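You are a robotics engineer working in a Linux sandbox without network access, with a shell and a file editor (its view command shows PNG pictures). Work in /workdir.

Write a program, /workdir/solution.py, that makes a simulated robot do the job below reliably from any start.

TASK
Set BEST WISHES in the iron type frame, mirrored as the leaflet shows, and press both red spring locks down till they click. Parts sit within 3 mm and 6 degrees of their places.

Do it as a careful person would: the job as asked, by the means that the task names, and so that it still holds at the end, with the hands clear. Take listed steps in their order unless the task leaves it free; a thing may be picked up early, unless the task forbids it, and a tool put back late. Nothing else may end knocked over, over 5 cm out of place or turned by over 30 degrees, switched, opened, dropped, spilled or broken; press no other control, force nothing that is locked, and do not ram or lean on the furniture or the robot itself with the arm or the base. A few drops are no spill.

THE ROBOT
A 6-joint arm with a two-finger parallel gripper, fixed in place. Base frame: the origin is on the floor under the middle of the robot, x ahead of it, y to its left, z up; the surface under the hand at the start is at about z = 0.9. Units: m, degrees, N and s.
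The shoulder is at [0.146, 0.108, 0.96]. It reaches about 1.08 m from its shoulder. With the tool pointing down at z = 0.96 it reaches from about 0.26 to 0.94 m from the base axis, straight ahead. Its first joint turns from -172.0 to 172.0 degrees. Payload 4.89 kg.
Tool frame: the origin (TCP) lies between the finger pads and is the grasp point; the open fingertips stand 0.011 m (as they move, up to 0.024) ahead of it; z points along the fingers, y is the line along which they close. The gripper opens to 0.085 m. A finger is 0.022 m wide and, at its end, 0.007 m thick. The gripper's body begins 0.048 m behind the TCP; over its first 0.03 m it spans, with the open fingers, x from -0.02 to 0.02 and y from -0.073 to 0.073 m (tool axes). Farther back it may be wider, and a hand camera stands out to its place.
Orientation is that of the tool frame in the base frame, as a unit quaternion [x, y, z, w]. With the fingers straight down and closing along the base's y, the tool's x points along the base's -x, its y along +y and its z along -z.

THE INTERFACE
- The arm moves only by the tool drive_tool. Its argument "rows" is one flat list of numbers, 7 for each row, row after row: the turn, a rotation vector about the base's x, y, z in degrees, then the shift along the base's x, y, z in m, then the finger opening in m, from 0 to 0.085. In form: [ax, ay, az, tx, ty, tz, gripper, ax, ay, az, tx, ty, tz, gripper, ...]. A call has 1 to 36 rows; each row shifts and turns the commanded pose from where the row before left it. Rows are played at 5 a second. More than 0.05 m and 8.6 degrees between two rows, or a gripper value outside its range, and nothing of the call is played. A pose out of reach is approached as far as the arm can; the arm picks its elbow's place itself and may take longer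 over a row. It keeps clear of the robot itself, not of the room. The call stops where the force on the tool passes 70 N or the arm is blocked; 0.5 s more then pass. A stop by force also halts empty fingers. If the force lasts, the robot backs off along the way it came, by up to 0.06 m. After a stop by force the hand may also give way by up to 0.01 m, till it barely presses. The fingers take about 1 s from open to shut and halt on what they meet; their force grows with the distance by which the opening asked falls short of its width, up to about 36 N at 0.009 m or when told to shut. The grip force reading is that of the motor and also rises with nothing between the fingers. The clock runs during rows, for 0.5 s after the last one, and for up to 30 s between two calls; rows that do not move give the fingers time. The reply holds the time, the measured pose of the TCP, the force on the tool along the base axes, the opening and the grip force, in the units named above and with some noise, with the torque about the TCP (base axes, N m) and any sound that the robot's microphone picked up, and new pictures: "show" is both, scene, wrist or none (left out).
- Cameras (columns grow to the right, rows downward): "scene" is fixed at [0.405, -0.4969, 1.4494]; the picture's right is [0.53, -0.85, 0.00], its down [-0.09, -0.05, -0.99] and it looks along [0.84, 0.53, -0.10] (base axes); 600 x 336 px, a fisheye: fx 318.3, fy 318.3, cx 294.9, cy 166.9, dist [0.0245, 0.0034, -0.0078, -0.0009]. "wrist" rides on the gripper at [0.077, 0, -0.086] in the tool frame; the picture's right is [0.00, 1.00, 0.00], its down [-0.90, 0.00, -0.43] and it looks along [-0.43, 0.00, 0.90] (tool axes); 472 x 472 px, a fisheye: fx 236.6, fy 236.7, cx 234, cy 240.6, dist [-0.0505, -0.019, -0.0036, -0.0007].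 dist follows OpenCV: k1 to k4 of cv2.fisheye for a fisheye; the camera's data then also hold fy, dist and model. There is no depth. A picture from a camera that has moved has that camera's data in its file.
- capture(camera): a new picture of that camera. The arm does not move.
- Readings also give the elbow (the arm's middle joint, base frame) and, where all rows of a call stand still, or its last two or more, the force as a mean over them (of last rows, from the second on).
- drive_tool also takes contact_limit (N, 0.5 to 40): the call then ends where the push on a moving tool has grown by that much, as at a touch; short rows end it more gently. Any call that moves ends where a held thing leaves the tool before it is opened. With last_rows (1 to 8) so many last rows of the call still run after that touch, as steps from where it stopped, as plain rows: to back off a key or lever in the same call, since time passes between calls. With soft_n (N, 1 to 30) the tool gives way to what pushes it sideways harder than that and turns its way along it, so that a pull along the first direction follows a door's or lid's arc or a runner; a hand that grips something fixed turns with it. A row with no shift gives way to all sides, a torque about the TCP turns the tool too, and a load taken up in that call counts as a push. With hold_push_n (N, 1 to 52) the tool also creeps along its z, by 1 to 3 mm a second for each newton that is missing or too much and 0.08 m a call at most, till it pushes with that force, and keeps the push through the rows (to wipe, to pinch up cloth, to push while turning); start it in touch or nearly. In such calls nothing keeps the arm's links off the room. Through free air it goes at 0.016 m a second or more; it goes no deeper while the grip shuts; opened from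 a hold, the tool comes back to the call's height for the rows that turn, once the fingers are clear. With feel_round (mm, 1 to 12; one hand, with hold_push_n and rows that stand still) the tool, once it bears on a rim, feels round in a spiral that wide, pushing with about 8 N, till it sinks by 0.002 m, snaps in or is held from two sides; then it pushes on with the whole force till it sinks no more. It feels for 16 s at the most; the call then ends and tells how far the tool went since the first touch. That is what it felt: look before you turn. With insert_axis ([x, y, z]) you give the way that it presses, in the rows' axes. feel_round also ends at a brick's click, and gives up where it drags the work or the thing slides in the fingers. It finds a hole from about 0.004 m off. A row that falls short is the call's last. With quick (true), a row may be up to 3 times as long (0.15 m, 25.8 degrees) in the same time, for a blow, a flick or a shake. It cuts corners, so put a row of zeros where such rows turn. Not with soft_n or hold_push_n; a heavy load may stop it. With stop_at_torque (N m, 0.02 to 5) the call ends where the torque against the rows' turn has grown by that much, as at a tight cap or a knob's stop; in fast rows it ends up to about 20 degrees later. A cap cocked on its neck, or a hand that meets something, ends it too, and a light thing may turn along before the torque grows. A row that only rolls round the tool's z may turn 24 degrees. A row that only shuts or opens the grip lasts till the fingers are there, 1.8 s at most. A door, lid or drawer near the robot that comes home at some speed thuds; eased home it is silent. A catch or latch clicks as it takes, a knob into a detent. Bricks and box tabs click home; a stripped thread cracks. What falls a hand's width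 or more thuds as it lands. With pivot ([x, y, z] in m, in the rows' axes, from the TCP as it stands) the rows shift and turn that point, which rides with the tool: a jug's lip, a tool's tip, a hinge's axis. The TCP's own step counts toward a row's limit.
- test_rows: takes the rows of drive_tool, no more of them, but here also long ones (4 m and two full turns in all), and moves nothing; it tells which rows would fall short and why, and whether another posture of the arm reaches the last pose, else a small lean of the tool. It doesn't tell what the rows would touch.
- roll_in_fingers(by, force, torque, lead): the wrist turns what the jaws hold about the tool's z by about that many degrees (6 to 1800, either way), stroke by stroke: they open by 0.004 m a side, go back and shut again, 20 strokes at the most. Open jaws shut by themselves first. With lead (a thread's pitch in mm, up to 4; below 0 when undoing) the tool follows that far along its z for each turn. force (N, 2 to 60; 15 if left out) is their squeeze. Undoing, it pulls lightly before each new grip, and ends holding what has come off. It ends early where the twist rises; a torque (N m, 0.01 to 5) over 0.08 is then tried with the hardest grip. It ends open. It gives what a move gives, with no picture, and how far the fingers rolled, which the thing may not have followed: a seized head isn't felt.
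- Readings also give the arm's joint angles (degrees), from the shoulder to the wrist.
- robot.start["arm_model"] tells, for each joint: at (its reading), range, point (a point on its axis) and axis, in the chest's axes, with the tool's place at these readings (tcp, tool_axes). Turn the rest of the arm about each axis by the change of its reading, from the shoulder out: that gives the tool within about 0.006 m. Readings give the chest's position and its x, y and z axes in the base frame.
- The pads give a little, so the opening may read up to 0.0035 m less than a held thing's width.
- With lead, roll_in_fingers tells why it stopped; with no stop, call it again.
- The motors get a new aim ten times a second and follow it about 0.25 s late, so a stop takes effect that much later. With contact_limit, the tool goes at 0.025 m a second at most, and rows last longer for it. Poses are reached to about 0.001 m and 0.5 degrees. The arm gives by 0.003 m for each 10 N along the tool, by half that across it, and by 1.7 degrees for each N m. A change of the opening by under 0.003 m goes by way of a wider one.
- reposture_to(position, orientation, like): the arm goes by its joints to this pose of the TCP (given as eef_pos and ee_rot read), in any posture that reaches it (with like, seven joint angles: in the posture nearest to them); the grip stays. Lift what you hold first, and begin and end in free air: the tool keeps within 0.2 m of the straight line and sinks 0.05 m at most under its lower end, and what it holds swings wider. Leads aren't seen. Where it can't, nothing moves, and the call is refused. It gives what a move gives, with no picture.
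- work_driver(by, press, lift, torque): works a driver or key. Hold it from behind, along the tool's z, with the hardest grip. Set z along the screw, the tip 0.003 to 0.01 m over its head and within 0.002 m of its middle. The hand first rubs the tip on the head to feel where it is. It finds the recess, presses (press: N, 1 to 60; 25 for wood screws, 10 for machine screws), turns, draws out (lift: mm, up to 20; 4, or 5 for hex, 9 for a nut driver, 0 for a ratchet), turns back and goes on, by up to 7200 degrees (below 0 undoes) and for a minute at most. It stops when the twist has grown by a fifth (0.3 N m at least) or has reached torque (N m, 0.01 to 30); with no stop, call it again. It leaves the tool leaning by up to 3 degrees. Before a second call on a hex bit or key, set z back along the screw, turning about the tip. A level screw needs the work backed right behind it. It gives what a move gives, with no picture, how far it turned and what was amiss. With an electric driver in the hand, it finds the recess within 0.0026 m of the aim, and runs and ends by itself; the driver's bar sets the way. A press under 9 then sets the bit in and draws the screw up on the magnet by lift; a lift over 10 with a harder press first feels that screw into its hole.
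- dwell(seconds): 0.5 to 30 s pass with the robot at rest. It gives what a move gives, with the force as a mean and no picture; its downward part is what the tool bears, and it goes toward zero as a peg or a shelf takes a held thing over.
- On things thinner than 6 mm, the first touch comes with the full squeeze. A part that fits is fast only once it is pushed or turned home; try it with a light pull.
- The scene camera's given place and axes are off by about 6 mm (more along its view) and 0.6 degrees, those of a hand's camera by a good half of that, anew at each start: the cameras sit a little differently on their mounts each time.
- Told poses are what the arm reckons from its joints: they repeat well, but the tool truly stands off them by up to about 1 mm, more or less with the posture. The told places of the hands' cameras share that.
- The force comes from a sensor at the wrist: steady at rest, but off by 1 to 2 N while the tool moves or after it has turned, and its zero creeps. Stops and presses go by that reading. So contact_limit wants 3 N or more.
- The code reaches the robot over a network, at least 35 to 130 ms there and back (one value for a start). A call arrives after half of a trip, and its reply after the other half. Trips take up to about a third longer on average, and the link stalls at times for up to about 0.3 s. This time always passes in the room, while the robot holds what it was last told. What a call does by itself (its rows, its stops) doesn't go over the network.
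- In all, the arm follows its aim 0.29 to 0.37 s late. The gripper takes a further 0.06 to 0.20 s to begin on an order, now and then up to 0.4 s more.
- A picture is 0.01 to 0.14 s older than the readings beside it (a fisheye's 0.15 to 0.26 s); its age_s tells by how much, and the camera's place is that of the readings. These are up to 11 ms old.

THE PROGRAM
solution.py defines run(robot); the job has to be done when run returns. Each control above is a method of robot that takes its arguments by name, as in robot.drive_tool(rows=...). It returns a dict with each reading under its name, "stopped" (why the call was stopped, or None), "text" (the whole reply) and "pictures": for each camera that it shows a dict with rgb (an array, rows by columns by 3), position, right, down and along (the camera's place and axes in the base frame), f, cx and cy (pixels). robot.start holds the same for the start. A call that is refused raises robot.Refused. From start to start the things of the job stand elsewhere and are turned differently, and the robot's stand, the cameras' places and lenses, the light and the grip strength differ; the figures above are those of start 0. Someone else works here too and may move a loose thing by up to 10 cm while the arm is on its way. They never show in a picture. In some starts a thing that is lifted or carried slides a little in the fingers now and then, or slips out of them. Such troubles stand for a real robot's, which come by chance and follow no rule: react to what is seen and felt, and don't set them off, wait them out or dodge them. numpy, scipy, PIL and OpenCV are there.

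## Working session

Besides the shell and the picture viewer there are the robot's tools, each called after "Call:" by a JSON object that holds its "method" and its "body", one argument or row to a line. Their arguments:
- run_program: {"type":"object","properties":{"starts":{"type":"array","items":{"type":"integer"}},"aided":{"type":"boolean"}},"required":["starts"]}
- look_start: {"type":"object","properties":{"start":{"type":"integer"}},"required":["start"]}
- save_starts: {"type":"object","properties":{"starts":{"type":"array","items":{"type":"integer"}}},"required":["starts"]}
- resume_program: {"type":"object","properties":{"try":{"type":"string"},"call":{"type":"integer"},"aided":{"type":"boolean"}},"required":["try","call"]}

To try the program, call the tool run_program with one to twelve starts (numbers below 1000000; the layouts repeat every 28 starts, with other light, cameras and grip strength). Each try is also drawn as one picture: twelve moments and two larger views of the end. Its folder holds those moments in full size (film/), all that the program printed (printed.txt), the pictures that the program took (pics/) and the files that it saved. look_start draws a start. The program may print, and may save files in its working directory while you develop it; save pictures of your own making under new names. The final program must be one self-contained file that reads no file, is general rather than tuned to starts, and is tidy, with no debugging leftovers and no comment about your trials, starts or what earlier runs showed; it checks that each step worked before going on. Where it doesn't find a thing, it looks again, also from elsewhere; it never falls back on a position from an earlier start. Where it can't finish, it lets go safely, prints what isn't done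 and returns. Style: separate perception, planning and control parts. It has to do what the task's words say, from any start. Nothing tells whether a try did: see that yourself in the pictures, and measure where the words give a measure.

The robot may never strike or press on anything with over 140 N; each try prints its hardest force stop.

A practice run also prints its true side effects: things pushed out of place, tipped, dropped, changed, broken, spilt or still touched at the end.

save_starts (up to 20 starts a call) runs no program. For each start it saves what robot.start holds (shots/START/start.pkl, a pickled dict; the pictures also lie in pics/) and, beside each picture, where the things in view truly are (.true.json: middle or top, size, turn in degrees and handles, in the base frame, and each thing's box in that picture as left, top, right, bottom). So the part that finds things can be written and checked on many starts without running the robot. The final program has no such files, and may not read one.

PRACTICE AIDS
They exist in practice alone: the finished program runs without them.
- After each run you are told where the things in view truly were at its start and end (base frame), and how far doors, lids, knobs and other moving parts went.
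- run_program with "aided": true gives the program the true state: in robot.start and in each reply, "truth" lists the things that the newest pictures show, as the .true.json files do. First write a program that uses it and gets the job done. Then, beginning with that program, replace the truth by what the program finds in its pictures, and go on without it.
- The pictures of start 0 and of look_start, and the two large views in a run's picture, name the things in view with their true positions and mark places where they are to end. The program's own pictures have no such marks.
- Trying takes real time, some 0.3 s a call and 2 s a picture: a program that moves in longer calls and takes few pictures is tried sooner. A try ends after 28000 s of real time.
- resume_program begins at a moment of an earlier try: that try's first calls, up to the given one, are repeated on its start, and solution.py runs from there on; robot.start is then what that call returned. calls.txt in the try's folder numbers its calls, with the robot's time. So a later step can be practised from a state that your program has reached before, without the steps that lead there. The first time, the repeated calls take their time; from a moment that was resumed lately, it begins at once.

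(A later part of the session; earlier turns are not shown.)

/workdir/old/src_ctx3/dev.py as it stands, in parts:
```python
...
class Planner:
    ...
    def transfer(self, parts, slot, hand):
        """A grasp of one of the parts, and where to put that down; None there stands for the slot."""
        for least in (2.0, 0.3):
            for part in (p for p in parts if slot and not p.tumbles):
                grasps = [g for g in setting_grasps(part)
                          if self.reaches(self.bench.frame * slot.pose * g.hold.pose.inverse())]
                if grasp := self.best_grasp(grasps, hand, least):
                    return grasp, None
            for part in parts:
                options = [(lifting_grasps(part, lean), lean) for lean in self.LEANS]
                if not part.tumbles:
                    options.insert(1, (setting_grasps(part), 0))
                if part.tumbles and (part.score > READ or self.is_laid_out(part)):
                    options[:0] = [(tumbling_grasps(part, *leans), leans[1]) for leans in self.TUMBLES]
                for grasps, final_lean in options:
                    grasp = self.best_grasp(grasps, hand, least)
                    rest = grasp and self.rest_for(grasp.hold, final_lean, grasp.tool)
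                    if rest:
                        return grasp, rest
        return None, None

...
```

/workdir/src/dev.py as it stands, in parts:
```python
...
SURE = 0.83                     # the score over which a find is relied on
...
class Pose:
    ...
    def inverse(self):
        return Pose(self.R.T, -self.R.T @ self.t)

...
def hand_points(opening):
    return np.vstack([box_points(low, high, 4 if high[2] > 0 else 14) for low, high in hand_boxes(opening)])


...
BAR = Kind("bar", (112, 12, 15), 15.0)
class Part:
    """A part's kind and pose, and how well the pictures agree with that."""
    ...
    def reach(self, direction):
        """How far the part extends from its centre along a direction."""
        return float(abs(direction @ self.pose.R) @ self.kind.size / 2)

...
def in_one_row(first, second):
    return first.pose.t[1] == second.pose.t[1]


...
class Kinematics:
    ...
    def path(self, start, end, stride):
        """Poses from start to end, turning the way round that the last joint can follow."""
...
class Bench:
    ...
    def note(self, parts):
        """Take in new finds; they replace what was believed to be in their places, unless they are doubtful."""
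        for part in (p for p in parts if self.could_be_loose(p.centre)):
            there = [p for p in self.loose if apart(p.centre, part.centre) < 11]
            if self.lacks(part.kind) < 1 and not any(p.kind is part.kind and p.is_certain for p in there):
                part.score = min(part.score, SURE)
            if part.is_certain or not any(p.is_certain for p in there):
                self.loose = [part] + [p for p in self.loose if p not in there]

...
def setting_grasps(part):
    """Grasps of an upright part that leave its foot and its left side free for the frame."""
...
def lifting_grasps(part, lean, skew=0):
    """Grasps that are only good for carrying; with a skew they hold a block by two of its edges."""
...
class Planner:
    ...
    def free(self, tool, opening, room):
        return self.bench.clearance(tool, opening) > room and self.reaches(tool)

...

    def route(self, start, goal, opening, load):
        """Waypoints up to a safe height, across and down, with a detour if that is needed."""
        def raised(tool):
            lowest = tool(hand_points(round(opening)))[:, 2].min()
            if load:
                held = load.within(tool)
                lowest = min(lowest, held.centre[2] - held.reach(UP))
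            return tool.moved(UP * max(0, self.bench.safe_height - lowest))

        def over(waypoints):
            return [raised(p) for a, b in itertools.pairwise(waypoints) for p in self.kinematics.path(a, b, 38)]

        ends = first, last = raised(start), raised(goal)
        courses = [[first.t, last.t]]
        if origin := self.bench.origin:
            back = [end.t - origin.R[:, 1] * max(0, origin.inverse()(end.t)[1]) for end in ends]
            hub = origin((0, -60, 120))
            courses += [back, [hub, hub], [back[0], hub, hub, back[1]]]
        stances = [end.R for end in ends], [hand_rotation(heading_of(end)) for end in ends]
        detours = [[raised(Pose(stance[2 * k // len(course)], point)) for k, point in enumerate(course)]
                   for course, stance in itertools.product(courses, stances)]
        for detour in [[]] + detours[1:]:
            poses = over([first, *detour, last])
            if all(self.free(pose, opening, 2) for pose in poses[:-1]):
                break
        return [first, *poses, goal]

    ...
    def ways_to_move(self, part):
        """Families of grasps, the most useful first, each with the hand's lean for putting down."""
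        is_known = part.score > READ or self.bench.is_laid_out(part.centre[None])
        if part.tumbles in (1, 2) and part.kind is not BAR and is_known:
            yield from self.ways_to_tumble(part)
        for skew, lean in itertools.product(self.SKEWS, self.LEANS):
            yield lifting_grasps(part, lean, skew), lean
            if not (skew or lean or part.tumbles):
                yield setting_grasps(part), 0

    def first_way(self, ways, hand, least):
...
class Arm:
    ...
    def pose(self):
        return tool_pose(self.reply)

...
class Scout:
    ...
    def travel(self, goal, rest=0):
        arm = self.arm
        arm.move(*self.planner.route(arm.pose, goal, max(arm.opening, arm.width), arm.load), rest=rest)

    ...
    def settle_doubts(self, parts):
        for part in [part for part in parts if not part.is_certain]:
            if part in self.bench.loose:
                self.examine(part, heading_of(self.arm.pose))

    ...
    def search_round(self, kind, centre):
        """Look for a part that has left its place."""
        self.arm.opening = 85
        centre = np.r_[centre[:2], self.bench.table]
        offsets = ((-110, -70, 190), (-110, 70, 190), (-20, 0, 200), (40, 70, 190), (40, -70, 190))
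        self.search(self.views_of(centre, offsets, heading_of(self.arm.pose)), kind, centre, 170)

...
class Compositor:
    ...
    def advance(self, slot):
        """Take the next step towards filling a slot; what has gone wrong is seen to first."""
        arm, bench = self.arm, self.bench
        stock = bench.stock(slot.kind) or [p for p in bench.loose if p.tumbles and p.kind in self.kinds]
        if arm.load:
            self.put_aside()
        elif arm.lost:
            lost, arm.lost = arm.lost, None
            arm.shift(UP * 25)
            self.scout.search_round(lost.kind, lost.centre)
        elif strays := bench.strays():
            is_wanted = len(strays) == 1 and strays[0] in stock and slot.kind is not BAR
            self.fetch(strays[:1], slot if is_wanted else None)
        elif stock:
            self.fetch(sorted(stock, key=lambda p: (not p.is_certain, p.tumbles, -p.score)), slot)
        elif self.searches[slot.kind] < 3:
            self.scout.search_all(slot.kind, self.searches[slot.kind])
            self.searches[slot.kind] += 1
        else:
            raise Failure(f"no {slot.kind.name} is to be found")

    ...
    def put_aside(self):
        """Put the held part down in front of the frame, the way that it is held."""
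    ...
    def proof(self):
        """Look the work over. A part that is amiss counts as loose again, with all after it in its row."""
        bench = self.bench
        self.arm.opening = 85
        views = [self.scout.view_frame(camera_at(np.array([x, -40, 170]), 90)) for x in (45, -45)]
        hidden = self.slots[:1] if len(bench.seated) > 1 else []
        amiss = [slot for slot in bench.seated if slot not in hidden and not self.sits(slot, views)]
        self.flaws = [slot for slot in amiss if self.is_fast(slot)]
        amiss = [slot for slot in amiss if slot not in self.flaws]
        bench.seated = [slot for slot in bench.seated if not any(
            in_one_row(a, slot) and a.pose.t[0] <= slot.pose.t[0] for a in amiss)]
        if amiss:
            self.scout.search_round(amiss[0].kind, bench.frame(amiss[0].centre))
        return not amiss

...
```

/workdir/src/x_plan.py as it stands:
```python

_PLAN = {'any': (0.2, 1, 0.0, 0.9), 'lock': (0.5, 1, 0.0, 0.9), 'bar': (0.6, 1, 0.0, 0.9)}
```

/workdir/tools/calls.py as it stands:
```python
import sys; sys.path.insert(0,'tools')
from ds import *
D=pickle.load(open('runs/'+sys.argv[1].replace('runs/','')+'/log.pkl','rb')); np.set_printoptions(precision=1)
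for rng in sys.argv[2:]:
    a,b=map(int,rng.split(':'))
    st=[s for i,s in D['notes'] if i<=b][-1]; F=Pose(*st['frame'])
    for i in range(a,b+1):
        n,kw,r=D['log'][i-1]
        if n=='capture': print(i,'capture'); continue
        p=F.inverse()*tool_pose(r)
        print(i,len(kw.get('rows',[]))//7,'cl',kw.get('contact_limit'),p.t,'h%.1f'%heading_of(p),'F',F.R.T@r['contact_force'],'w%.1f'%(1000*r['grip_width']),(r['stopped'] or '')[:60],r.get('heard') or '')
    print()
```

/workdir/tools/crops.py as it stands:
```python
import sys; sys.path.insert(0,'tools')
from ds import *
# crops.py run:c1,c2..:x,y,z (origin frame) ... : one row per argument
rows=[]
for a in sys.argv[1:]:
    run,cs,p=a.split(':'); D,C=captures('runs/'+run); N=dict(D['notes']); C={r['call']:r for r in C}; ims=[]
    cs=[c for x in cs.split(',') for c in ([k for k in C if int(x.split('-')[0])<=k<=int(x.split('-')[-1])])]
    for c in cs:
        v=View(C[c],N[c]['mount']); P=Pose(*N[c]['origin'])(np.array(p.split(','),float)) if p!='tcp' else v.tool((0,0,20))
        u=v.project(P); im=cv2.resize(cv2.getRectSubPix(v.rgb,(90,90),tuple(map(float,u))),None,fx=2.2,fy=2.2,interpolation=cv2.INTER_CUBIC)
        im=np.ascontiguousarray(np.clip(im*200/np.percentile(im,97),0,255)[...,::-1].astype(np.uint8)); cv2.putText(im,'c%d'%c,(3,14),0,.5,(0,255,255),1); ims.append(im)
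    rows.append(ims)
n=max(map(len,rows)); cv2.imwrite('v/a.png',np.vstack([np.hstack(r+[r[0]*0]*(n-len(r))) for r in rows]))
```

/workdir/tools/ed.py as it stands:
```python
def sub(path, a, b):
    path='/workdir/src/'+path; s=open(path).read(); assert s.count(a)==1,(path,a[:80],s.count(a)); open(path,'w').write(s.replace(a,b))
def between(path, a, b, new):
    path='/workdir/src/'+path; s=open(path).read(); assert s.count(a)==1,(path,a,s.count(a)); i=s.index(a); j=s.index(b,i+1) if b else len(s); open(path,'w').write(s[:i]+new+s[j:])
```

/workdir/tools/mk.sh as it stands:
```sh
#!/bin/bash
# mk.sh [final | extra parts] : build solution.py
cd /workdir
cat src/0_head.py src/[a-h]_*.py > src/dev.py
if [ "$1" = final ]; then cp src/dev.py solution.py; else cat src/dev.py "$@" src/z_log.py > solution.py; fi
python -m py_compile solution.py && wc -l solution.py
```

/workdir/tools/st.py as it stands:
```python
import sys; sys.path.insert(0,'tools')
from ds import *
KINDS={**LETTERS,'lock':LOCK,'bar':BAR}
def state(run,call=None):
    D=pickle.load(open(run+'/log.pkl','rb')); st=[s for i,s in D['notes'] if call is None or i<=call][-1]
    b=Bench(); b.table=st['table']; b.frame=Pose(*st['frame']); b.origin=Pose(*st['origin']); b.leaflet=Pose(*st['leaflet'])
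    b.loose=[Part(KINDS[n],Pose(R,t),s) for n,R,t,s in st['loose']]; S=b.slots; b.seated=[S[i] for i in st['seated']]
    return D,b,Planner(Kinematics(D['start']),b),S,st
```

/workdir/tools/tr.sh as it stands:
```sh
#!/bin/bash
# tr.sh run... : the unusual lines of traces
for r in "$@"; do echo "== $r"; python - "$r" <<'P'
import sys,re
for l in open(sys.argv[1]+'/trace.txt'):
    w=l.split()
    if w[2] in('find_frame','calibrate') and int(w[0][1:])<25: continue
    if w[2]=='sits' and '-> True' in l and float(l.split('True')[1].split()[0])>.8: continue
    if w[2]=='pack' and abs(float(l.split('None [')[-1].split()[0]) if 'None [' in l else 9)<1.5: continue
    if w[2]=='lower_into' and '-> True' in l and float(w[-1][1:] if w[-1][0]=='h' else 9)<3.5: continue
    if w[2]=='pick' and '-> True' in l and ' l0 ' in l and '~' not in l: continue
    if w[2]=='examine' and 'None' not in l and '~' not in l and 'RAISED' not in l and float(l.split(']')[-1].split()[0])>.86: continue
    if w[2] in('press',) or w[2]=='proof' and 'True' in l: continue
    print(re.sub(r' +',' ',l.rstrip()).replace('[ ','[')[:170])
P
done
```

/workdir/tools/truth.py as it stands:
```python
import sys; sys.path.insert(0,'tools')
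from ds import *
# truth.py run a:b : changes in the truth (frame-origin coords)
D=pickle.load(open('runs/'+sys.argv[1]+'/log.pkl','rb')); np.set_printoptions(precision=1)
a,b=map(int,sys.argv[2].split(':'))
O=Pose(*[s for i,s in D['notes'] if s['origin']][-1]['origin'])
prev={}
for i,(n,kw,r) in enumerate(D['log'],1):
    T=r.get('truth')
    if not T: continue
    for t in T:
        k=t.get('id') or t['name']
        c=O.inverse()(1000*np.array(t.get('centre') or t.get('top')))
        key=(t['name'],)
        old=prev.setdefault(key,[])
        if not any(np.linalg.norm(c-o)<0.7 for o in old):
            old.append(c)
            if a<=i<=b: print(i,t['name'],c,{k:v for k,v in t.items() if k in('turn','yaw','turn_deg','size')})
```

```bash
cd /workdir; tools/tr.sh runs/030_start13 | tail -32; python tools/truth.py 030_start13 200:600 | tail -30
```

```text
== runs/030_start13
c63 t97 take_stock . -> None | **BEEHILOSSSTWbll cpu47
c72 t143 ! None INJECTED: the held thing left the tool [6.9 -130.2 73.3]
c85 t157 search_round bar . -> None | **BEEHILOSSSTWbll cpu8
c205 t329 examine *[225.3 54.5 15.5] 0.92 -130.5 -> None
c217 t341 search_round * . -> None | *EHILOSSWll cpu3
c226 t360 ! None INJECTED: the held thing left the tool [30.6 1.3 81.7]
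c251 t428 examine_all_round *~~~[36.2 18.7 26.4] 0.00 . -> *~~~[35.4 19. 26.3] 0.80 fit 0.92
c251 t428 examine *~~~[36.2 18.7 26.4] 0.00 -134.8 -> *~~~[35.4 19. 26.3] 0.80 cpu4
c251 t428 search_round * . -> None *~~~[35.4 19. 26.3] 0.80 | *EHILOSSWll cpu60
c263 t466 examine_all_round *~~~[35.4 19. 26.3] 0.80 . -> *~~~[35.3 19.4 26.6] 0.82 fit 0.97
c263 t466 examine *~~~[35.4 19. 26.3] 0.80 -82.5 -> *~~~[35.3 19.4 26.6] 0.82 cpu4
c268 t493 pick G(*~~~[35.3 19.4 26.6] 0.82 h53 l-30 w33) -> False w38.9
c280 t531 examine_all_round *~~~[35.3 19.4 26.6] 0.82 . -> *~~~[33.3 19.4 26.7] 0.74 fit 0.92
c280 t531 examine *~~~[35.3 19.4 26.6] 0.82 -90.4 -> *~~~[33.3 19.4 26.7] 0.74
c286 t560 pick G(*~~~[33.3 19.4 26.7] 0.74 h-127 l28 w33) -> False w38.9
c298 t599 examine_all_round *~~~[33.3 19.4 26.7] 0.74 . -> *~~~[32.7 19.5 26.4] 0.73 fit 0.89
c298 t599 examine *~~~[33.3 19.4 26.7] 0.74 -90.8 -> *~~~[32.7 19.5 26.4] 0.73
c303 t624 pick G(*~~~[32.7 19.5 26.4] 0.73 h45 l-42 w34) -> False w40.0
c315 t669 examine_all_round *~~~[32.7 19.5 26.4] 0.73 . -> *~~~[31. 19.3 26.4] 0.86 fit 0.92
c315 t669 examine *~~~[32.7 19.5 26.4] 0.73 90.3 -> *~~~[31. 19.3 26.4] 0.86 cpu4
204 diamond block [203.3   6.5  16.0] {'size': [0.015, 0.021, 0.023], 'yaw': 39.0}
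224 diamond block [204.0   7.2  16.0] {'size': [0.015, 0.021, 0.023], 'yaw': 40.0}
225 diamond block [203.3   6.5  41.0] {'size': [0.015, 0.021, 0.023], 'yaw': 40.0}
226 diamond block [34.3 19.1 26.0] {'size': [0.015, 0.021, 0.023], 'yaw': 135.0}
266 letter b block [13.8 17.0 25.0] {'size': [0.015, 0.021, 0.023], 'yaw': -135.0}
266 diamond block [32.2 19.8 26.0] {'size': [0.015, 0.021, 0.023], 'yaw': 136.0}
267 diamond block [32.9 19.1 26.0] {'size': [0.015, 0.021, 0.023], 'yaw': 135.0}
284 diamond block [31.5 19.1 26.0] {'size': [0.015, 0.021, 0.023], 'yaw': 135.0}
301 diamond block [29.3 18.4 25.0] {'size': [0.015, 0.021, 0.023], 'yaw': 135.0}
302 letter e block [-1.8 17.1 25.0] {'size': [0.013, 0.021, 0.023], 'yaw': -135.0}
302 letter b block [12.4 17.0 25.0] {'size': [0.015, 0.021, 0.023], 'yaw': -135.0}
302 diamond block [30.8 18.4 26.0] {'size': [0.015, 0.021, 0.023], 'yaw': 135.0}
```

```bash
cd /workdir; python tools/crops.py 030_start13:252-263:34,19,28; python tools/calls.py 030_start13 264:268; python - <<'E'
import sys; sys.path.insert(0,'tools')
from st import *
D,b,pl,S,st=state('runs/030_start13',264)
for p in b.loose:
    if p.tumbles: print(b.frame.R.T@p.pose.R, b.frame.inverse()(p.centre))
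print([t for t in D['log'][262][2]['truth'] if 'diam' in t['name']])
E
```

```text
264 16 cl None [45.7 33.7 67.8] h53.0 F [-1.3 -1.8  0.5] w38.9  
265 5 cl 6 [43.0 31.5 51.7] h53.5 F [ 0.2 -0.4  0.4] w38.9  
266 1 cl None [47.2 33.5 59.2] h53.5 F [ 7.4  4.0 15.6] w0.0  
267 1 cl None [46.6 33.7 58.6] h53.5 F [ 0.1 -0.4  0.2] w38.9  
268 1 cl None [47.4 37.0 76.0] h53.5 F [ 0.2 -0.2 -0.3] w38.9  

[{'name': 'diamond block', 'centre': [0.761, -0.232, 0.925], 'size': [0.015, 0.021, 0.023], 'yaw': 45.0, 'tilt': 0, 'foot_top_z': [0.913, 0.936]}, {'name': 'diamond block', 'centre': [0.707, -0.289, 0.926], 'size': [0.015, 0.021, 0.023], 'yaw': 135.0, 'tilt': 51, 'foot_top_z': [0.912, 0.939]}]
```

View /workdir/v/a.png

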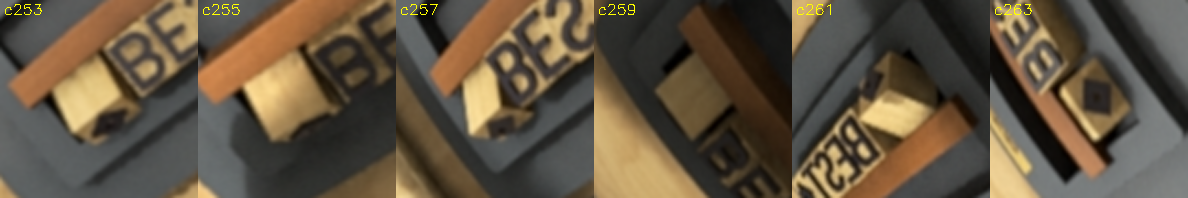

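```bash
cd /workdir; cp -r src old/src_ctx7a; python - <<'E'
import sys; sys.path.insert(0,'tools')
from ed import *
sub('f_plan.py','''    def route(self, start, goal, opening, load):
        """Waypoints up to a safe height, across and down, with a detour if that is needed."""
        def raised(tool):
            lowest = tool(hand_points(round(opening)))[:, 2].min()
''','''    def route(self, start, goal, openings, load):
        """Waypoints up to a safe height, across and down, with a detour if that is needed.

        The fingers go from one opening to the other on the way; the shutter they are, the farther they reach."""
        hand = np.vstack([hand_points(round(opening)) for opening in openings])

        def raised(tool):
            lowest = tool(hand)[:, 2].min()
''')
sub('f_plan.py','self.free(pose, opening, 2) for pose in poses[:-1]','self.free(pose, max(openings), 2) for pose in poses[:-1]')
sub('f_plan.py','the shutter they are, the farther they reach."""','they reach farther as they close."""')
sub('h_job.py','max(arm.opening, arm.width), arm.load), rest=rest)','(arm.width, arm.opening), arm.load), rest=rest)')
sub('f_plan.py','''        for skew, lean in itertools.product(self.SKEWS, self.LEANS):
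            yield lifting_grasps(part, lean, skew), lean
            if not (skew or lean or part.tumbles):
                yield setting_grasps(part), 0
''','''        if not part.tumbles:
            yield setting_grasps(part), 0
        for skew, lean in itertools.product(self.SKEWS, self.LEANS):
            yield lifting_grasps(part, lean, skew), lean
''')
sub('h_job.py','''            part.score = min(part.score, SURE)
        elif part.kind is BAR''','''            part.score = min(part.score, SURE)
            self.scout.settle_doubts([part])
        elif part.kind is BAR''')
sub('h_job.py','''            self.put_aside()
            return
        if slot.kind.lettered:''','''            self.put_aside()
            if self.proof():
                self.scout.search_round(slot.kind, bench.frame(slot.centre))
            return
        if slot.kind.lettered:''')
sub('h_job.py','''        bench.seated = [slot for slot in bench.seated if not any(
            in_one_row(a, slot) and a.pose.t[0] <= slot.pose.t[0] for a in amiss)]
''','''        undone = [slot for slot in bench.seated if any(
            in_one_row(a, slot) and a.pose.t[0] <= slot.pose.t[0] for a in amiss)]
        bench.seated = [slot for slot in bench.seated if slot not in undone]
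        bench.note(Part(slot.kind, bench.frame * slot.pose, 0.9) for slot in undone if slot not in amiss)
''')
E
grep -n "route(" src/*.py tools/*.py | grep -v dev.py; tools/mk.sh src/x_plan.py
```

```text
src/f_plan.py:304:    def route(self, start, goal, openings, load):
src/h_job.py:20:        arm.move(*self.planner.route(arm.pose, goal, (arm.width, arm.opening), arm.load), rest=rest)
2045 solution.py
```

```bash
cd /workdir; grep -c "" runs/02[5-9]*/trace.txt runs/030*/trace.txt | tr '\n' ' '; echo; grep -H "sits.*False\|Bump\|lower_into.*False" runs/02[5-9]*/trace.txt runs/030*/trace.txt | cut -c1-140 | awk -F: '{c[$1]++; if (c[$1]<4) print}'
```

```text
runs/025_start0/trace.txt:142 runs/025_start16/trace.txt:124 runs/025_start17/trace.txt:125 runs/025_start19/trace.txt:122 runs/025_start3/trace.txt:127 runs/025_start4/trace.txt:136 runs/026_start2/trace.txt:143 runs/026_start7/trace.txt:54 runs/026_start8/trace.txt:121 runs/026_start9/trace.txt:133 runs/027_start0/trace.txt:132 runs/027_start1/trace.txt:134 runs/027_start16/trace.txt:122 runs/027_start4/trace.txt:148 runs/028_start2/trace.txt:149 runs/028_start7/trace.txt:148 runs/028_start8/trace.txt:87 runs/028_start9/trace.txt:162 runs/029_start10/trace.txt:113 runs/029_start11/trace.txt:167 runs/029_start13/trace.txt:129 runs/029_start14/trace.txt:205 runs/029_start18/trace.txt:157 runs/029_start8/trace.txt:159 runs/030_start10/trace.txt:190 runs/030_start11/trace.txt:143 runs/030_start12/trace.txt:166 runs/030_start13/trace.txt:56 runs/030_start14/trace.txt:173 runs/030_start18/trace.txt:215 
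runs/029_start14/trace.txt:c224 t433 lower_into E[-1.1 16.9 24.5] 0.00 -> False h29.3 
runs/029_start14/trace.txt:c294 t546 lower_into B[12.8 16.9 24.5] 0.00 -> False h30.1 
runs/029_start14/trace.txt:c342 t615 lower_into B[12.8 16.9 24.5] 0.00 -> False h29.5 
runs/029_start18/trace.txt:c679 t1225 sits S[-14.6  16.9  24.5] 0.00 . -> False 0.27 [-3.   1.6] -10.2 
runs/030_start10/trace.txt:c449 t813 sits E[-30.6 -16.9  24.5] 0.00 . -> False 0.41 [ -3.9   2.1 -13.3] -1.9 
runs/030_start10/trace.txt:c619 t1172 lower_into E[-30.6 -16.9  24.5] 0.00 -> False h29.6 
runs/030_start10/trace.txt:c652 t1215 lower_into E[-30.6 -16.9  24.5] 0.00 -> False h29.3 
runs/030_start18/trace.txt:c637 t1154 lower_into lock[ 43.5 -16.9  23.5] 0.00 -> False h29.7 
runs/030_start18/trace.txt:c682 t1209 lower_into lock[ 43.5 -16.9  23.5] 0.00 -> False h30.0 
runs/030_start18/trace.txt:c727 t1265 lower_into lock[ 43.5 -16.9  23.5] 0.00 -> False h29.5 
```

Call:
{"method": "run_program", "body": {
  "starts": [38,46,41,2,3,5],
  "aided": true
}}

```text
start 38: the program did not end by itself; ended at 167 s after 86 calls; force stops 0; side effects: none; picture: runs/031_start38/film.png
truly, at the start (base frame, m): spacing bar middle [0.661, 0.051, 0.907], turned -141.0 degrees; diamond block middle [0.788, 0.201, 0.916], turned 154.0 degrees; letter t block middle [0.487, 0.005, 0.912], turned -111.0 degrees; letter e block middle [0.605, -0.292, 0.916], turned -10.0 degrees; letter b block middle [0.706, 0.128, 0.912], turned -55.0 degrees; diamond block middle [0.793, -0.108, 0.912], turned 64.0 degrees; letter s block middle [0.928, 0.173, 0.912], turned 46.0 degrees; letter e block middle [0.519, -0.111, 0.916], turned 134.0 degrees; letter h block middle [0.891, 0.05, 0.916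], turned 22.0 degrees; letter s block middle [0.856, -0.086, 0.912], turned 173.0 degrees; letter i block middle [0.375, -0.206, 0.912], turned -5.0 degrees; letter w block middle [0.556, 0.069, 0.912], turned 113.0 degrees; spring lock middle [0.753, -0.134, 0.91], turned -82.0 degrees; spring lock middle [0.555, -0.002, 0.91], turned -21.0 degrees
truly, at the end (base frame, m): spacing bar middle [0.735, -0.021, 0.927], turned -134.0 degrees; diamond block middle [0.788, 0.201, 0.916], turned 154.0 degrees; letter t block middle [0.487, 0.005, 0.912], turned -111.0 degrees; letter s block middle [0.842, -0.043, 0.912], turned 121.0 degrees; letter e block middle [0.605, -0.292, 0.916], turned -10.0 degrees; letter b block middle [0.706, 0.128, 0.912], turned -55.0 degrees; diamond block middle [0.793, -0.108, 0.912], turned 64.0 degrees; letter e block middle [0.519, -0.111, 0.916], turned 134.0 degrees; letter h block middle [0.891, 0.05, 0.916], turned 22.0 degrees; letter s block middle [0.856, -0.086, 0.912], turned 173.0 degrees; letter i block middle [0.375, -0.206, 0.912], turned -5.0 degrees; letter w block middle [0.556, 0.069, 0.912], turned 113.0 degrees; spring lock middle [0.753, -0.134, 0.91], turned -82.0 degrees; spring lock middle [0.555, -0.002, 0.91], turned -21.0 degrees; iron type frame middle [0.718, -0.039, 0.911], turned -135.0 degrees; type tray middle [0.566, -0.212, 0.905], turned -139.0 degrees

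start 46: the program ran to its end; ended at 971 s after 502 calls; force stops 0; side effects: none; picture: runs/031_start46/film.png
truly, at the start (base frame, m): spacing bar middle [0.464, -0.102, 0.907], turned -22.0 degrees; diamond block middle [0.839, -0.04, 0.916], turned 60.0 degrees; letter t block middle [0.644, -0.275, 0.912], turned -162.0 degrees; letter s block middle [0.866, 0.011, 0.912], turned 5.0 degrees; letter e block middle [0.314, -0.326, 0.912], turned 53.0 degrees; letter b block middle [0.745, -0.177, 0.912], turned 3.0 degrees; diamond block middle [0.669, -0.226, 0.912], turned -11.0 degrees; letter s block middle [0.55, -0.019, 0.912], turned -3.0 degrees; letter e block middle [0.541, -0.234, 0.912], turned -164.0 degrees; letter h block middle [0.73, 0.138, 0.912], turned 139.0 degrees; letter s block middle [0.521, -0.081, 0.912], turned -67.0 degrees; letter i block middle [0.347, -0.289, 0.912], turned -46.0 degrees; letter w block middle [0.791, -0.059, 0.916], turned 102.0 degrees; spring lock middle [0.528, 0.017, 0.91], turned -145.0 degrees; spring lock middle [0.697, -0.199, 0.91], turned -140.0 degrees; iron type frame middle [0.612, -0.145, 0.911], turned -135.0 degrees
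truly, at the end (base frame, m): spacing bar middle [0.612, -0.145, 0.92], turned 45.0 degrees; diamond block middle [0.655, -0.126, 0.925], turned 45.0 degrees; letter t block middle [0.644, -0.137, 0.925], turned -135.0 degrees; letter s block middle [0.634, -0.147, 0.925], turned -135.0 degrees; letter e block middle [0.625, -0.156, 0.925], turned -135.0 degrees; letter b block middle [0.615, -0.166, 0.925], turned -135.0 degrees; diamond block middle [0.604, -0.177, 0.925], turned 45.0 degrees; letter s block middle [0.631, -0.101, 0.925], turned -135.0 degrees; letter e block middle [0.621, -0.111, 0.925], turned -135.0 degrees; letter h block middle [0.612, -0.122, 0.925], turned -135.0 degrees; letter s block middle [0.6, -0.132, 0.925], turned 45.0 degrees; letter i block middle [0.593, -0.139, 0.925], turned 45.0 degrees; letter w block middle [0.582, -0.15, 0.925], turned -135.0 degrees; spring lock middle [0.593, -0.188, 0.924], turned -134.0 degrees; spring lock middle [0.569, -0.164, 0.924], turned -134.0 degrees; iron type frame middle [0.612, -0.145, 0.911], turned -135.0 degrees
The type is set and both locks have clicked.

start 41: the program ran to its end; ended at 1323 s after 679 calls; force stops 0; side effects: none; picture: runs/031_start41/film.png
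truly, at the start (base frame, m): spacing bar middle [0.598, -0.15, 0.907], turned -44.0 degrees; diamond block middle [0.716, -0.122, 0.912], turned -13.0 degrees; letter t block middle [0.522, -0.517, 0.912], turned 174.0 degrees; letter s block middle [0.87, -0.178, 0.916], turned -135.0 degrees; letter e block middle [0.404, -0.314, 0.912], turned 3.0 degrees; letter b block middle [0.728, 0.016, 0.912], turned -3.0 degrees; diamond block middle [0.598, -0.449, 0.916], turned 45.0 degrees; letter s block middle [0.874, 0.012, 0.912], turned 22.0 degrees; letter e block middle [0.554, -0.248, 0.912], turned -176.0 degrees; letter h block middle [0.921, -0.155, 0.916], turned 70.0 degrees; letter s block middle [0.646, -0.046, 0.912], turned -20.0 degrees; letter i block middle [0.634, -0.423, 0.916], turned -56.0 degrees; letter w block middle [0.815, -0.294, 0.912], turned 151.0 degrees; spring lock middle [0.546, -0.179, 0.91], turned -48.0 degrees; spring lock middle [0.627, -0.116, 0.91], turned 87.0 degrees; iron type frame middle [0.718, -0.251, 0.911], turned -135.0 degrees
truly, at the end (base frame, m): spacing bar middle [0.718, -0.251, 0.92], turned -135.0 degrees; diamond block middle [0.761, -0.232, 0.925], turned 45.0 degrees; letter t block middle [0.75, -0.243, 0.925], turned -135.0 degrees; letter s block middle [0.737, -0.208, 0.925], turned 45.0 degrees; letter e block middle [0.731, -0.262, 0.925], turned -135.0 degrees; letter b block middle [0.721, -0.272, 0.925], turned -135.0 degrees; diamond block middle [0.71, -0.282, 0.925], turned -135.0 degrees; letter s block middle [0.707, -0.238, 0.925], turned -135.0 degrees; letter e block middle [0.728, -0.217, 0.925], turned -135.0 degrees; letter h block middle [0.718, -0.228, 0.925], turned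 -135.0 degrees; letter s block middle [0.74, -0.253, 0.925], turned 45.0 degrees; letter i block middle [0.699, -0.245, 0.925], turned 45.0 degrees; letter w block middle [0.689, -0.257, 0.925], turned -135.0 degrees; spring lock middle [0.675, -0.27, 0.924], turned -136.0 degrees; spring lock middle [0.699, -0.294, 0.924], turned 45.0 degrees; iron type frame middle [0.718, -0.251, 0.911], turned -135.0 degrees
The type is set and both locks have clicked.

start 2: the program ran to its end; ended at 718 s after 443 calls; force stops 0; side effects: none; picture: runs/031_start2/film.png
truly, at the start (base frame, m): spacing bar middle [0.388, -0.135, 0.907], turned 48.0 degrees; diamond block middle [0.869, -0.071, 0.912], turned 122.0 degrees; letter t block middle [0.578, 0.016, 0.912], turned 57.0 degrees; letter s block middle [0.756, -0.007, 0.916], turned -141.0 degrees; letter e block middle [0.661, -0.281, 0.912], turned 129.0 degrees; letter b block middle [0.851, 0.095, 0.912], turned 178.0 degrees; diamond block middle [0.8, -0.114, 0.912], turned 4.0 degrees; letter s block middle [0.602, 0.094, 0.912], turned 3.0 degrees; letter e block middle [0.636, 0.027, 0.912], turned -70.0 degrees; letter h block middle [0.733, 0.104, 0.916], turned -179.0 degrees; letter s block middle [0.578, -0.242, 0.916], turned -42.0 degrees; letter i block middle [0.713, -0.193, 0.912], turned 8.0 degrees; letter w block middle [0.435, -0.032, 0.912], turned 19.0 degrees; spring lock middle [0.56, 0.07, 0.91], turned -147.0 degrees; spring lock middle [0.542, -0.044, 0.91], turned 142.0 degrees; letter o block middle [0.48, -0.25, 0.916], turned -140.0 degrees
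truly, at the end (base frame, m): spacing bar middle [0.647, -0.109, 0.92], turned -135.0 degrees; diamond block middle [0.639, -0.141, 0.925], turned -135.0 degrees; letter t block middle [0.68, -0.101, 0.925], turned -135.0 degrees; letter s block middle [0.67, -0.111, 0.925], turned 45.0 degrees; letter e block middle [0.657, -0.075, 0.925], turned -135.0 degrees; letter b block middle [0.65, -0.13, 0.925], turned -135.0 degrees; diamond block middle [0.69, -0.09, 0.925], turned 45.0 degrees; letter s block middle [0.666, -0.066, 0.925], turned -135.0 degrees; letter e block middle [0.66, -0.121, 0.925], turned -135.0 degrees; letter h block middle [0.647, -0.086, 0.925], turned 45.0 degrees; letter s block middle [0.636, -0.096, 0.925], turned 45.0 degrees; letter i block middle [0.628, -0.104, 0.925], turned -135.0 degrees; letter w block middle [0.618, -0.115, 0.925], turned -135.0 degrees; spring lock middle [0.628, -0.153, 0.924], turned -135.0 degrees; spring lock middle [0.604, -0.128, 0.924], turned -135.0 degrees; iron type frame middle [0.647, -0.109, 0.911], turned -135.0 degrees
The type is set and both locks have clicked.

start 3: the program ran to its end; ended at 1513 s after 748 calls; force stops 0; side effects: none; picture: runs/031_start3/film.png
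truly, at the start (base frame, m): spacing bar middle [0.571, -0.133, 0.907], turned -120.0 degrees; diamond block middle [0.751, -0.312, 0.912], turned 4.0 degrees; letter t block middle [0.652, -0.443, 0.912], turned 42.0 degrees; letter s block middle [0.774, -0.269, 0.912], turned 146.0 degrees; letter e block middle [0.645, 0.02, 0.912], turned 148.0 degrees; letter b block middle [0.983, -0.224, 0.912], turned -89.0 degrees; diamond block middle [0.555, -0.355, 0.916], turned 85.0 degrees; letter s block middle [0.676, 0.053, 0.912], turned 11.0 degrees; letter e block middle [0.724, -0.347, 0.912], turned 162.0 degrees; letter h block middle [0.539, -0.091, 0.912], turned 92.0 degrees; letter s block middle [0.513, -0.375, 0.916], turned -113.0 degrees; letter i block middle [0.391, -0.419, 0.912], turned 59.0 degrees; letter w block middle [0.819, -0.216, 0.912], turned 179.0 degrees; spring lock middle [0.587, -0.011, 0.91], turned 48.0 degrees; spring lock middle [0.417, -0.176, 0.91], turned 63.0 degrees; letter o block middle [0.475, -0.323, 0.916], turned -136.0 degrees
truly, at the end (base frame, m): spacing bar middle [0.682, -0.216, 0.92], turned 45.0 degrees; diamond block middle [0.725, -0.197, 0.925], turned -135.0 degrees; letter t block middle [0.715, -0.207, 0.925], turned -135.0 degrees; letter s block middle [0.705, -0.217, 0.925], turned -135.0 degrees; letter e block middle [0.693, -0.182, 0.925], turned -135.0 degrees; letter b block middle [0.685, -0.237, 0.925], turned -134.0 degrees; diamond block middle [0.674, -0.248, 0.925], turned 45.0 degrees; letter s block middle [0.702, -0.172, 0.925], turned -135.0 degrees; letter e block middle [0.695, -0.227, 0.925], turned -135.0 degrees; letter h block middle [0.682, -0.192, 0.925], turned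 -135.0 degrees; letter s block middle [0.671, -0.203, 0.925], turned 45.0 degrees; letter i block middle [0.663, -0.21, 0.925], turned -135.0 degrees; letter w block middle [0.653, -0.221, 0.925], turned -135.0 degrees; spring lock middle [0.639, -0.234, 0.924], turned 45.0 degrees; spring lock middle [0.663, -0.259, 0.924], turned 45.0 degrees; iron type frame middle [0.683, -0.215, 0.911], turned -135.0 degrees
The type is set and both locks have clicked.

start 5: the program ran to its end; ended at 1236 s after 628 calls; force stops 0; side effects: none; picture: runs/031_start5/film.png
truly, at the start (base frame, m): spacing bar middle [0.605, -0.128, 0.907], turned -131.0 degrees; letter t block middle [0.492, -0.14, 0.912], turned 140.0 degrees; letter s block middle [0.804, 0.073, 0.912], turned -163.0 degrees; letter e block middle [0.595, -0.05, 0.912], turned 86.0 degrees; letter b block middle [0.634, -0.015, 0.912], turned 107.0 degrees; diamond block middle [0.424, -0.358, 0.912], turned 61.0 degrees; letter s block middle [0.83, -0.218, 0.912], turned 30.0 degrees; letter e block middle [0.4, -0.208, 0.912], turned 108.0 degrees; letter h block middle [0.751, 0.013, 0.916], turned -125.0 degrees; letter s block middle [0.574, -0.4, 0.916], turned 156.0 degrees; letter i block middle [0.434, -0.246, 0.912], turned 40.0 degrees; letter w block middle [0.69, -0.08, 0.912], turned -47.0 degrees; spring lock middle [0.386, -0.258, 0.91], turned -168.0 degrees; spring lock middle [0.542, -0.116, 0.91], turned 31.0 degrees
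truly, at the end (base frame, m): spacing bar middle [0.683, -0.216, 0.92], turned -135.0 degrees; diamond block middle [0.674, -0.248, 0.925], turned 45.0 degrees; letter t block middle [0.715, -0.208, 0.925], turned -135.0 degrees; letter s block middle [0.705, -0.218, 0.925], turned 45.0 degrees; letter e block middle [0.692, -0.182, 0.925], turned -135.0 degrees; letter b block middle [0.685, -0.237, 0.925], turned -134.0 degrees; diamond block middle [0.725, -0.197, 0.925], turned -135.0 degrees; letter s block middle [0.672, -0.203, 0.925], turned -135.0 degrees; letter e block middle [0.695, -0.227, 0.925], turned -135.0 degrees; letter h block middle [0.682, -0.192, 0.925], turned 45.0 degrees; letter s block middle [0.702, -0.172, 0.925], turned -135.0 degrees; letter i block middle [0.664, -0.211, 0.925], turned -135.0 degrees; letter w block middle [0.653, -0.221, 0.925], turned -135.0 degrees; spring lock middle [0.639, -0.235, 0.924], turned 45.0 degrees; spring lock middle [0.663, -0.259, 0.924], turned 45.0 degrees; iron type frame middle [0.682, -0.216, 0.911], turned -135.0 degrees
The type is set and both locks have clicked.
```

```bash
cd /workdir; ls -la runs/031_start38 | head -30; cat runs/031_start38/printed.txt | tail -20; tail -22 runs/031_start38/calls.txt | cut -c1-220; free -m
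```

```text
total 1420
drwxr-xr-x  4 agent agent    4096 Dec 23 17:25 .
drwxr-xr-x 88 agent agent    4096 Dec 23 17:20 ..
-rw-r--r--  1 agent agent    1705 Jan  1  1970 calls.txt
drwxr-xr-x  2 agent agent    4096 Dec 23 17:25 film
-rw-r--r--  1 agent agent 1329939 Jan  1  1970 film.png
drwxr-xr-x  2 agent agent    4096 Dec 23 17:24 pics
-rw-r--r--  1 agent agent       0 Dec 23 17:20 printed.txt
-rw-r--r--  1 agent agent  101199 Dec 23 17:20 solution.py
65 138.4 s drive_tool
66 138.5 s capture
67 140.0 s drive_tool
68 140.0 s capture
69 143.6 s drive_tool
70 145.3 s drive_tool
71 146.8 s drive_tool
72 147.7 s drive_tool
73 151.0 s drive_tool
74 151.9 s drive_tool
75 153.6 s drive_tool
76 153.7 s capture
77 155.6 s drive_tool
78 155.7 s capture
79 157.6 s drive_tool
80 157.7 s capture
81 159.4 s drive_tool
82 159.5 s capture
83 161.4 s drive_tool
84 161.5 s capture
85 167.2 s drive_tool
86 167.3 s capture
               total        used        free      shared  buff/cache   available
Mem:            3984         369        3336          13         514        3615
Swap:              0           0           0
```

```bash
cd /workdir; tools/tr.sh runs/031_start{46,41,2,3,5} | grep -v "examine_all_round\|examine .*~" | cut -c1-150
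```

```text
== runs/031_start46
c60 t93 take_stock . -> None | **BEEHILOSSSTWbll cpu59
c243 t417 ! None INJECTED: the held thing left the tool [-100.5 -48. 81.3]
c269 t489 search_round H . -> None H~[-108.7 -67.4 8.1] 0.92 | HILOSWll cpu50
c286 t541 pick G(H~[-108.1 -67.2 8.3] 0.91 h-170 l40 w21) -> True w21.3
c291 t551 put_down [61.3 -136. 25.2] -> H[80.2 -136. 11.5] 0.90
c318 t595 ! None INJECTED: the held thing left the tool [4.6 -80.9 82.3]
c345 t673 search_round S . -> None S~[32.1 -83.7 10.6] 0.82 | ILOSWll cpu55
c363 t731 pick G(S~[31.6 -84.1 10.8] 0.83 h-87 l0 w23) -> True w23.2
c368 t739 put_down [-0. -120. 34.1] -> S~[0. -120.1 10.5] 0.90
c385 t781 pick G(S~[-0. -120.1 10.7] 0.84 h-0 l-50 w14) -> True w14.0
c390 t790 put_down [25.2 -120. 26.9] -> S[39.9 -120. 11.4] 0.90
c478 t932 lower_into lock[43.5 -16.9 23.5] 0.00 -> True h3.5
c490 t952 ! snap None [49.3 17.6 57.8]
c495 t960 ! snap stopped in row 14: the force on the tool changed b [49.5 -17.2 57.9]
== runs/031_start41
c63 t103 take_stock . -> None | **BEEHILOSSSTWbll cpu60
c72 t150 ! None INJECTED: the held thing left the tool [18.8 -90.3 73.1]
c89 t179 examine bar[11.2 -98.1 11.5] 0.77 -134.7 -> None
c101 t205 search_round bar . -> None bar~~~[11.2 -98.5 14.9] 1.00 | **BEEHILOSSSTWbll cpu28
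c117 t249 pick G(bar~~~[11.5 -98.1 14.5] 1.00 h-139 l0 w12) -> True w12.0
c122 t258 put_down [19.8 -104. 39.2] -> bar~~~[20. -104. 14.6] 0.90
c122 t258 put_aside -> bar~~~[20. -104. 14.6] 0.90
c122 t258 roll_over -> None
c179 t354 ! None INJECTED: the held thing left the tool [81.1 14.2 82.4]
c192 t371 search_round T . -> None | *BEEHILOSSSTWll cpu7
c219 t416 ! None INJECTED: the held thing left the tool [-247.8 -57.7 82. ]
c245 t474 search_round S . -> None S~[-216.5 -51.7 11.5] 0.95 | *BEEHILOSSSWll cpu23
c345 t632 ! None INJECTED: the held thing left the tool [23.6 0.1 82.1]
c370 t699 search_round E . -> None E~~~[33.3 -19.8 25.2] 0.92 S~[-216.5 -51.7 11.5] 0.95 | EHILOSWll cpu65
c388 t752 pick G(E~~~[33. -19.7 26.8] 0.90 h-93 l0 w21) -> True w21.1
c394 t767 put_down [24.2 -124.2 41.1] -> E~~~[20.4 -120.4 12. ] 0.90
c410 t803 pick G(E~[19.2 -117.9 6.4] 0.95 h-42 l-50 w21) -> True w21.1
c415 t813 put_down [1.3 -120. 26.7] -> E[20.3 -120. 11.5] 0.90
c447 t860 put_down [20. -120. 36.3] -> H[19.9 -120. 11.2] 0.90
c481 t926 pick G(S~[-216.1 -51.5 11.4] 0.94 h10 l-50 w21) -> True w21.1
c486 t935 put_down [1.7 -120. 26.7] -> S[20.1 -120. 11.2] 0.90
c533 t1009 ! None INJECTED: the held thing left the tool [-32.5 59.4 82.3]
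c559 t1085 search_round W . -> None W~[-51.3 88.1 11.3] 0.82 | LOWll cpu64
c577 t1142 pick G(W~[-51.1 88.4 11.2] 0.86 h-106 l0 w21) -> True w20.8
c582 t1150 put_down [20. -120. 35.3] -> W~[20.1 -119.9 11. ] 0.90
c598 t1198 pick G(W~[19.7 -119.8 11.1] 0.90 h44 l-50 w21) -> True w20.8
c603 t1209 put_down [5.8 -120. 26.7] -> W[21.1 -120. 11.4] 0.90
c646 t1271 examine lock[70.7 -172.2 10.5] 0.87 -46.4 -> lock[70.9 -171.7 7.8] 0.85
c667 t1306 ! snap None [48.9 17.2 57.5]
c672 t1313 ! snap stopped in row 14: the force on the tool changed b [49.7 -16.6 57.5]
== runs/031_start2
c60 t87 take_stock . -> None | **BEEHILOSSSTWbll cpu47
c69 t133 ! None INJECTED: the held thing left the tool [75. -47.5 72.6]
c82 t146 search_round bar . -> None | **BEEHILOSSSTWbll cpu10
c86 t159 examine bar[87.7 -59.5 20.5] 0.87 -133.2 -> bar[88.1 -59.3 20.5] 0.86
c106 t192 examine *[-183.8 130.1 11.5] 0.95 -55.2 -> None
c118 t208 search_round * . -> None | **BEEHILOSSSTWll cpu8
c127 t229 ! None INJECTED: the held thing left the tool [-80.3 91.4 82.2]
c142 t257 search_round * . -> None | **BEEHILLOSSSTWll cpu12
c393 t638 ! None INJECTED: the held thing left the tool [-20.7 -11.4 80.9]
c406 t654 search_round lock . -> None | LLOl cpu10
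c431 t700 ! snap stopped in row 12: the force on the tool changed b [49.2 16.7 58.1]
c436 t708 ! snap stopped in row 14: the force on the tool changed b [49.7 -16.6 58. ]
== runs/031_start3
c60 t92 take_stock . -> None | **BEEHILOSSSTWbll cpu50
c89 t173 ! None INJECTED: the held thing left the tool [-1. 1.7 82.1]
c114 t242 search_round * . -> None *~[20.3 -16. 23.8] 0.88 L[-49.8 -4.8 15.5] 0.78 | **BEEHILLOSSSTWll cpu62
c130 t282 pick G(*~[20.2 -15.8 23.4] 0.89 h91 l-15 w23) -> True w23.2
c135 t289 put_down [-60. -121.3 33.4] -> *~[-60. -120.1 10. ] 0.90
c163 t335 ! None INJECTED: the held thing left the tool [60.1 56.9 82.4]
c189 t410 search_round T . -> None T~~[47.5 100.9 12.2] 0.00 *~[-60. -120.1 10. ] 0.90 L[-49.8 -4.8 15.5] 0.78 | *BEEHILLOSSSTWll cpu54
c206 t459 pick G(T~~[47.3 101.2 12.1] 0.00 h94 l0 w21) -> True w20.8
c211 t467 put_down [20. -126. 36.3] -> T~~[20. -119.2 11.3] 0.90
c227 t504 pick G(T~~[20.4 -119.2 12. ] 0.00 h-1 l-50 w14) -> True w14.4
c232 t514 put_down [6.2 -120. 26.9] -> T~[19.5 -120. 10.8] 0.90
c248 t550 pick G(T~[19.3 -120. 10.8] 0.92 h-1 l-50 w14) -> True w14.4
c253 t559 put_down [45.2 -120. 26.9] -> T[59.9 -120. 11.2] 0.90
c318 t667 pick G(B[-206.1 219. 11.5] 0.93 h-122 l-42 w24) -> True w21.2
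c319 t670 ! None INJECTED: the held thing left the tool [-154.1 105.3 74.9]
c319 t670 put_down [20. -136.9 30.2] RAISED Slip()
c346 t754 search_round B . -> None B~~[-201.6 170.6 12.2] 0.00 *~[-60. -120.1 10. ] 0.90 L[-49.8 -4.8 15.5] 0.78 | *BEHILLOSSWll cpu33
c363 t795 pick G(B~~[-201.8 170.7 12.2] 0.00 h-123 l-15 w21) -> True w20.8
c368 t804 put_down [40. -124.7 35.5] -> B~~[40. -119.9 11.7] 0.90
c384 t843 pick G(B~~[40. -119.4 12. ] 0.00 h1 l-50 w15) -> True w14.8
c389 t852 put_down [26.2 -120. 26.9] -> B~[40.1 -120. 10.6] 0.90
c405 t888 pick G(B~[40. -119.9 10.4] 0.88 h-2 l-50 w15) -> True w14.8
c410 t897 put_down [5.2 -120. 26.9] -> B[19.5 -120. 11.5] 0.90
c422 t923 examine B[19.5 -120. 11.5] 0.90 -44.9 -> B[19.7 -120. 11.5] 0.81 cpu4
c453 t993 pick G(*~[-60.3 -119.8 10.9] 0.88 h1 l-50 w15) -> True w15.2
c458 t1002 put_down [-74.8 -120. 26.9] -> *[-60. -120. 11.4] 0.90
c541 t1143 ! None INJECTED: the held thing left the tool [151.9 -5.7 82.7]
c554 t1157 search_round S . -> None L[-49.8 -4.8 15.5] 0.78 | ILLOSWll cpu9
c599 t1236 ! None INJECTED: the held thing left the tool [5.2 16. 81. ]
c624 t1299 search_round W . -> None W~[-28.9 126.3 11.5] 0.87 L[-49.8 -4.8 15.5] 0.78 | LLOWll cpu57
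c640 t1346 pick G(W~[-28.7 126.5 10.8] 0.87 h93 l35 w21) -> True w21.2
c645 t1358 put_down [-96.2 -120. 24.2] -> W[-80. -120. 11.3] 0.90
c679 t1410 ! None INJECTED: the held thing left the tool [84.6 -91.4 80.1]
c692 t1424 search_round lock . -> None L[-49.8 -4.8 15.5] 0.78 | LLOll cpu8
c736 t1496 ! snap stopped in row 14: the force on the tool changed b [49.4 16.6 57.7]
c741 t1502 ! snap stopped in row 12: the force on the tool changed b [49.1 -16.5 57.9]
== runs/031_start5
c64 t107 take_stock . -> None | **BEEHILOSSSTWbll cpu56
c73 t158 ! None INJECTED: the held thing left the tool [-25.2 1.5 72.3]
c98 t221 search_round bar . -> None bar~~~[-23.6 -3.5 27. ] 0.98 | **BEEHILOSSSTWbll cpu30
c114 t265 pick G(bar~~~[-23.7 -3.2 27.3] 0.98 h-0 l0 w12) -> True w12.0
c119 t274 put_down [20.6 -104. 37.5] -> bar~~~[20. -104. 13.8] 0.90
c119 t274 put_aside -> bar~~~[20. -104. 13.8] 0.90
c119 t274 roll_over -> None
c194 t406 ! None INJECTED: the held thing left the tool [25. 0.8 82.5]
c219 t474 search_round S . -> None S~~~[16.2 19.8 26.1] 0.81 | *BEEHILOSSSWll cpu54
c236 t526 pick G(S~~~[16. 19.6 26.1] 0.86 h94 l0 w21) -> True w21.2
c241 t534 put_down [80. -114. 41.6] -> S~~~[80. -119.8 12.5] 0.90
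c306 t649 pick G(*[-257.5 226.1 11.5] 0.88 h-114 l-42 w25) -> True w25.2
c311 t658 put_down [-20. -136.9 30.1] -> *[-20. -119.3 11.6] 0.90
c356 t730 ! None stopped in row 22: the held thing left the tool; t [-1.6 -57.9 81.8]
c369 t744 search_round E . -> None S~~~[80. -119.8 12.5] 0.90 | EHILOSWll cpu9
c422 t847 pick G(S~[79.2 -119.9 7.1] 0.84 h91 l-50 w21) -> True w20.8
c427 t856 put_down [-20. -138.3 26.7] -> S[-20. -119.6 10.6] 0.90
c500 t968 ! None INJECTED: the held thing left the tool [64.8 -59.9 80.6]
c525 t1038 search_round lock . -> None lock~[99.2 -58.5 9.6] 0.91 | LOll cpu39
c559 t1099 pick G(lock~[99.3 -58.2 10. ] 0.91 h-5 l0 w21) -> True w20.8
c564 t1107 put_down [26. -120. 34.3] -> lock~[19.9 -120. 9.4] 0.90
c582 t1152 pick G(lock~[19.9 -119.4 10.4] 0.98 h-89 l35 w14) -> True w14.1
c587 t1163 put_down [60. -136.9 24.3] -> lock[60. -120.1 10.9] 0.90
c616 t1218 ! snap None [48.8 16.4 57.7]
c621 t1225 ! snap stopped in row 14: the force on the tool changed b [49.6 -17. 57.7]
```

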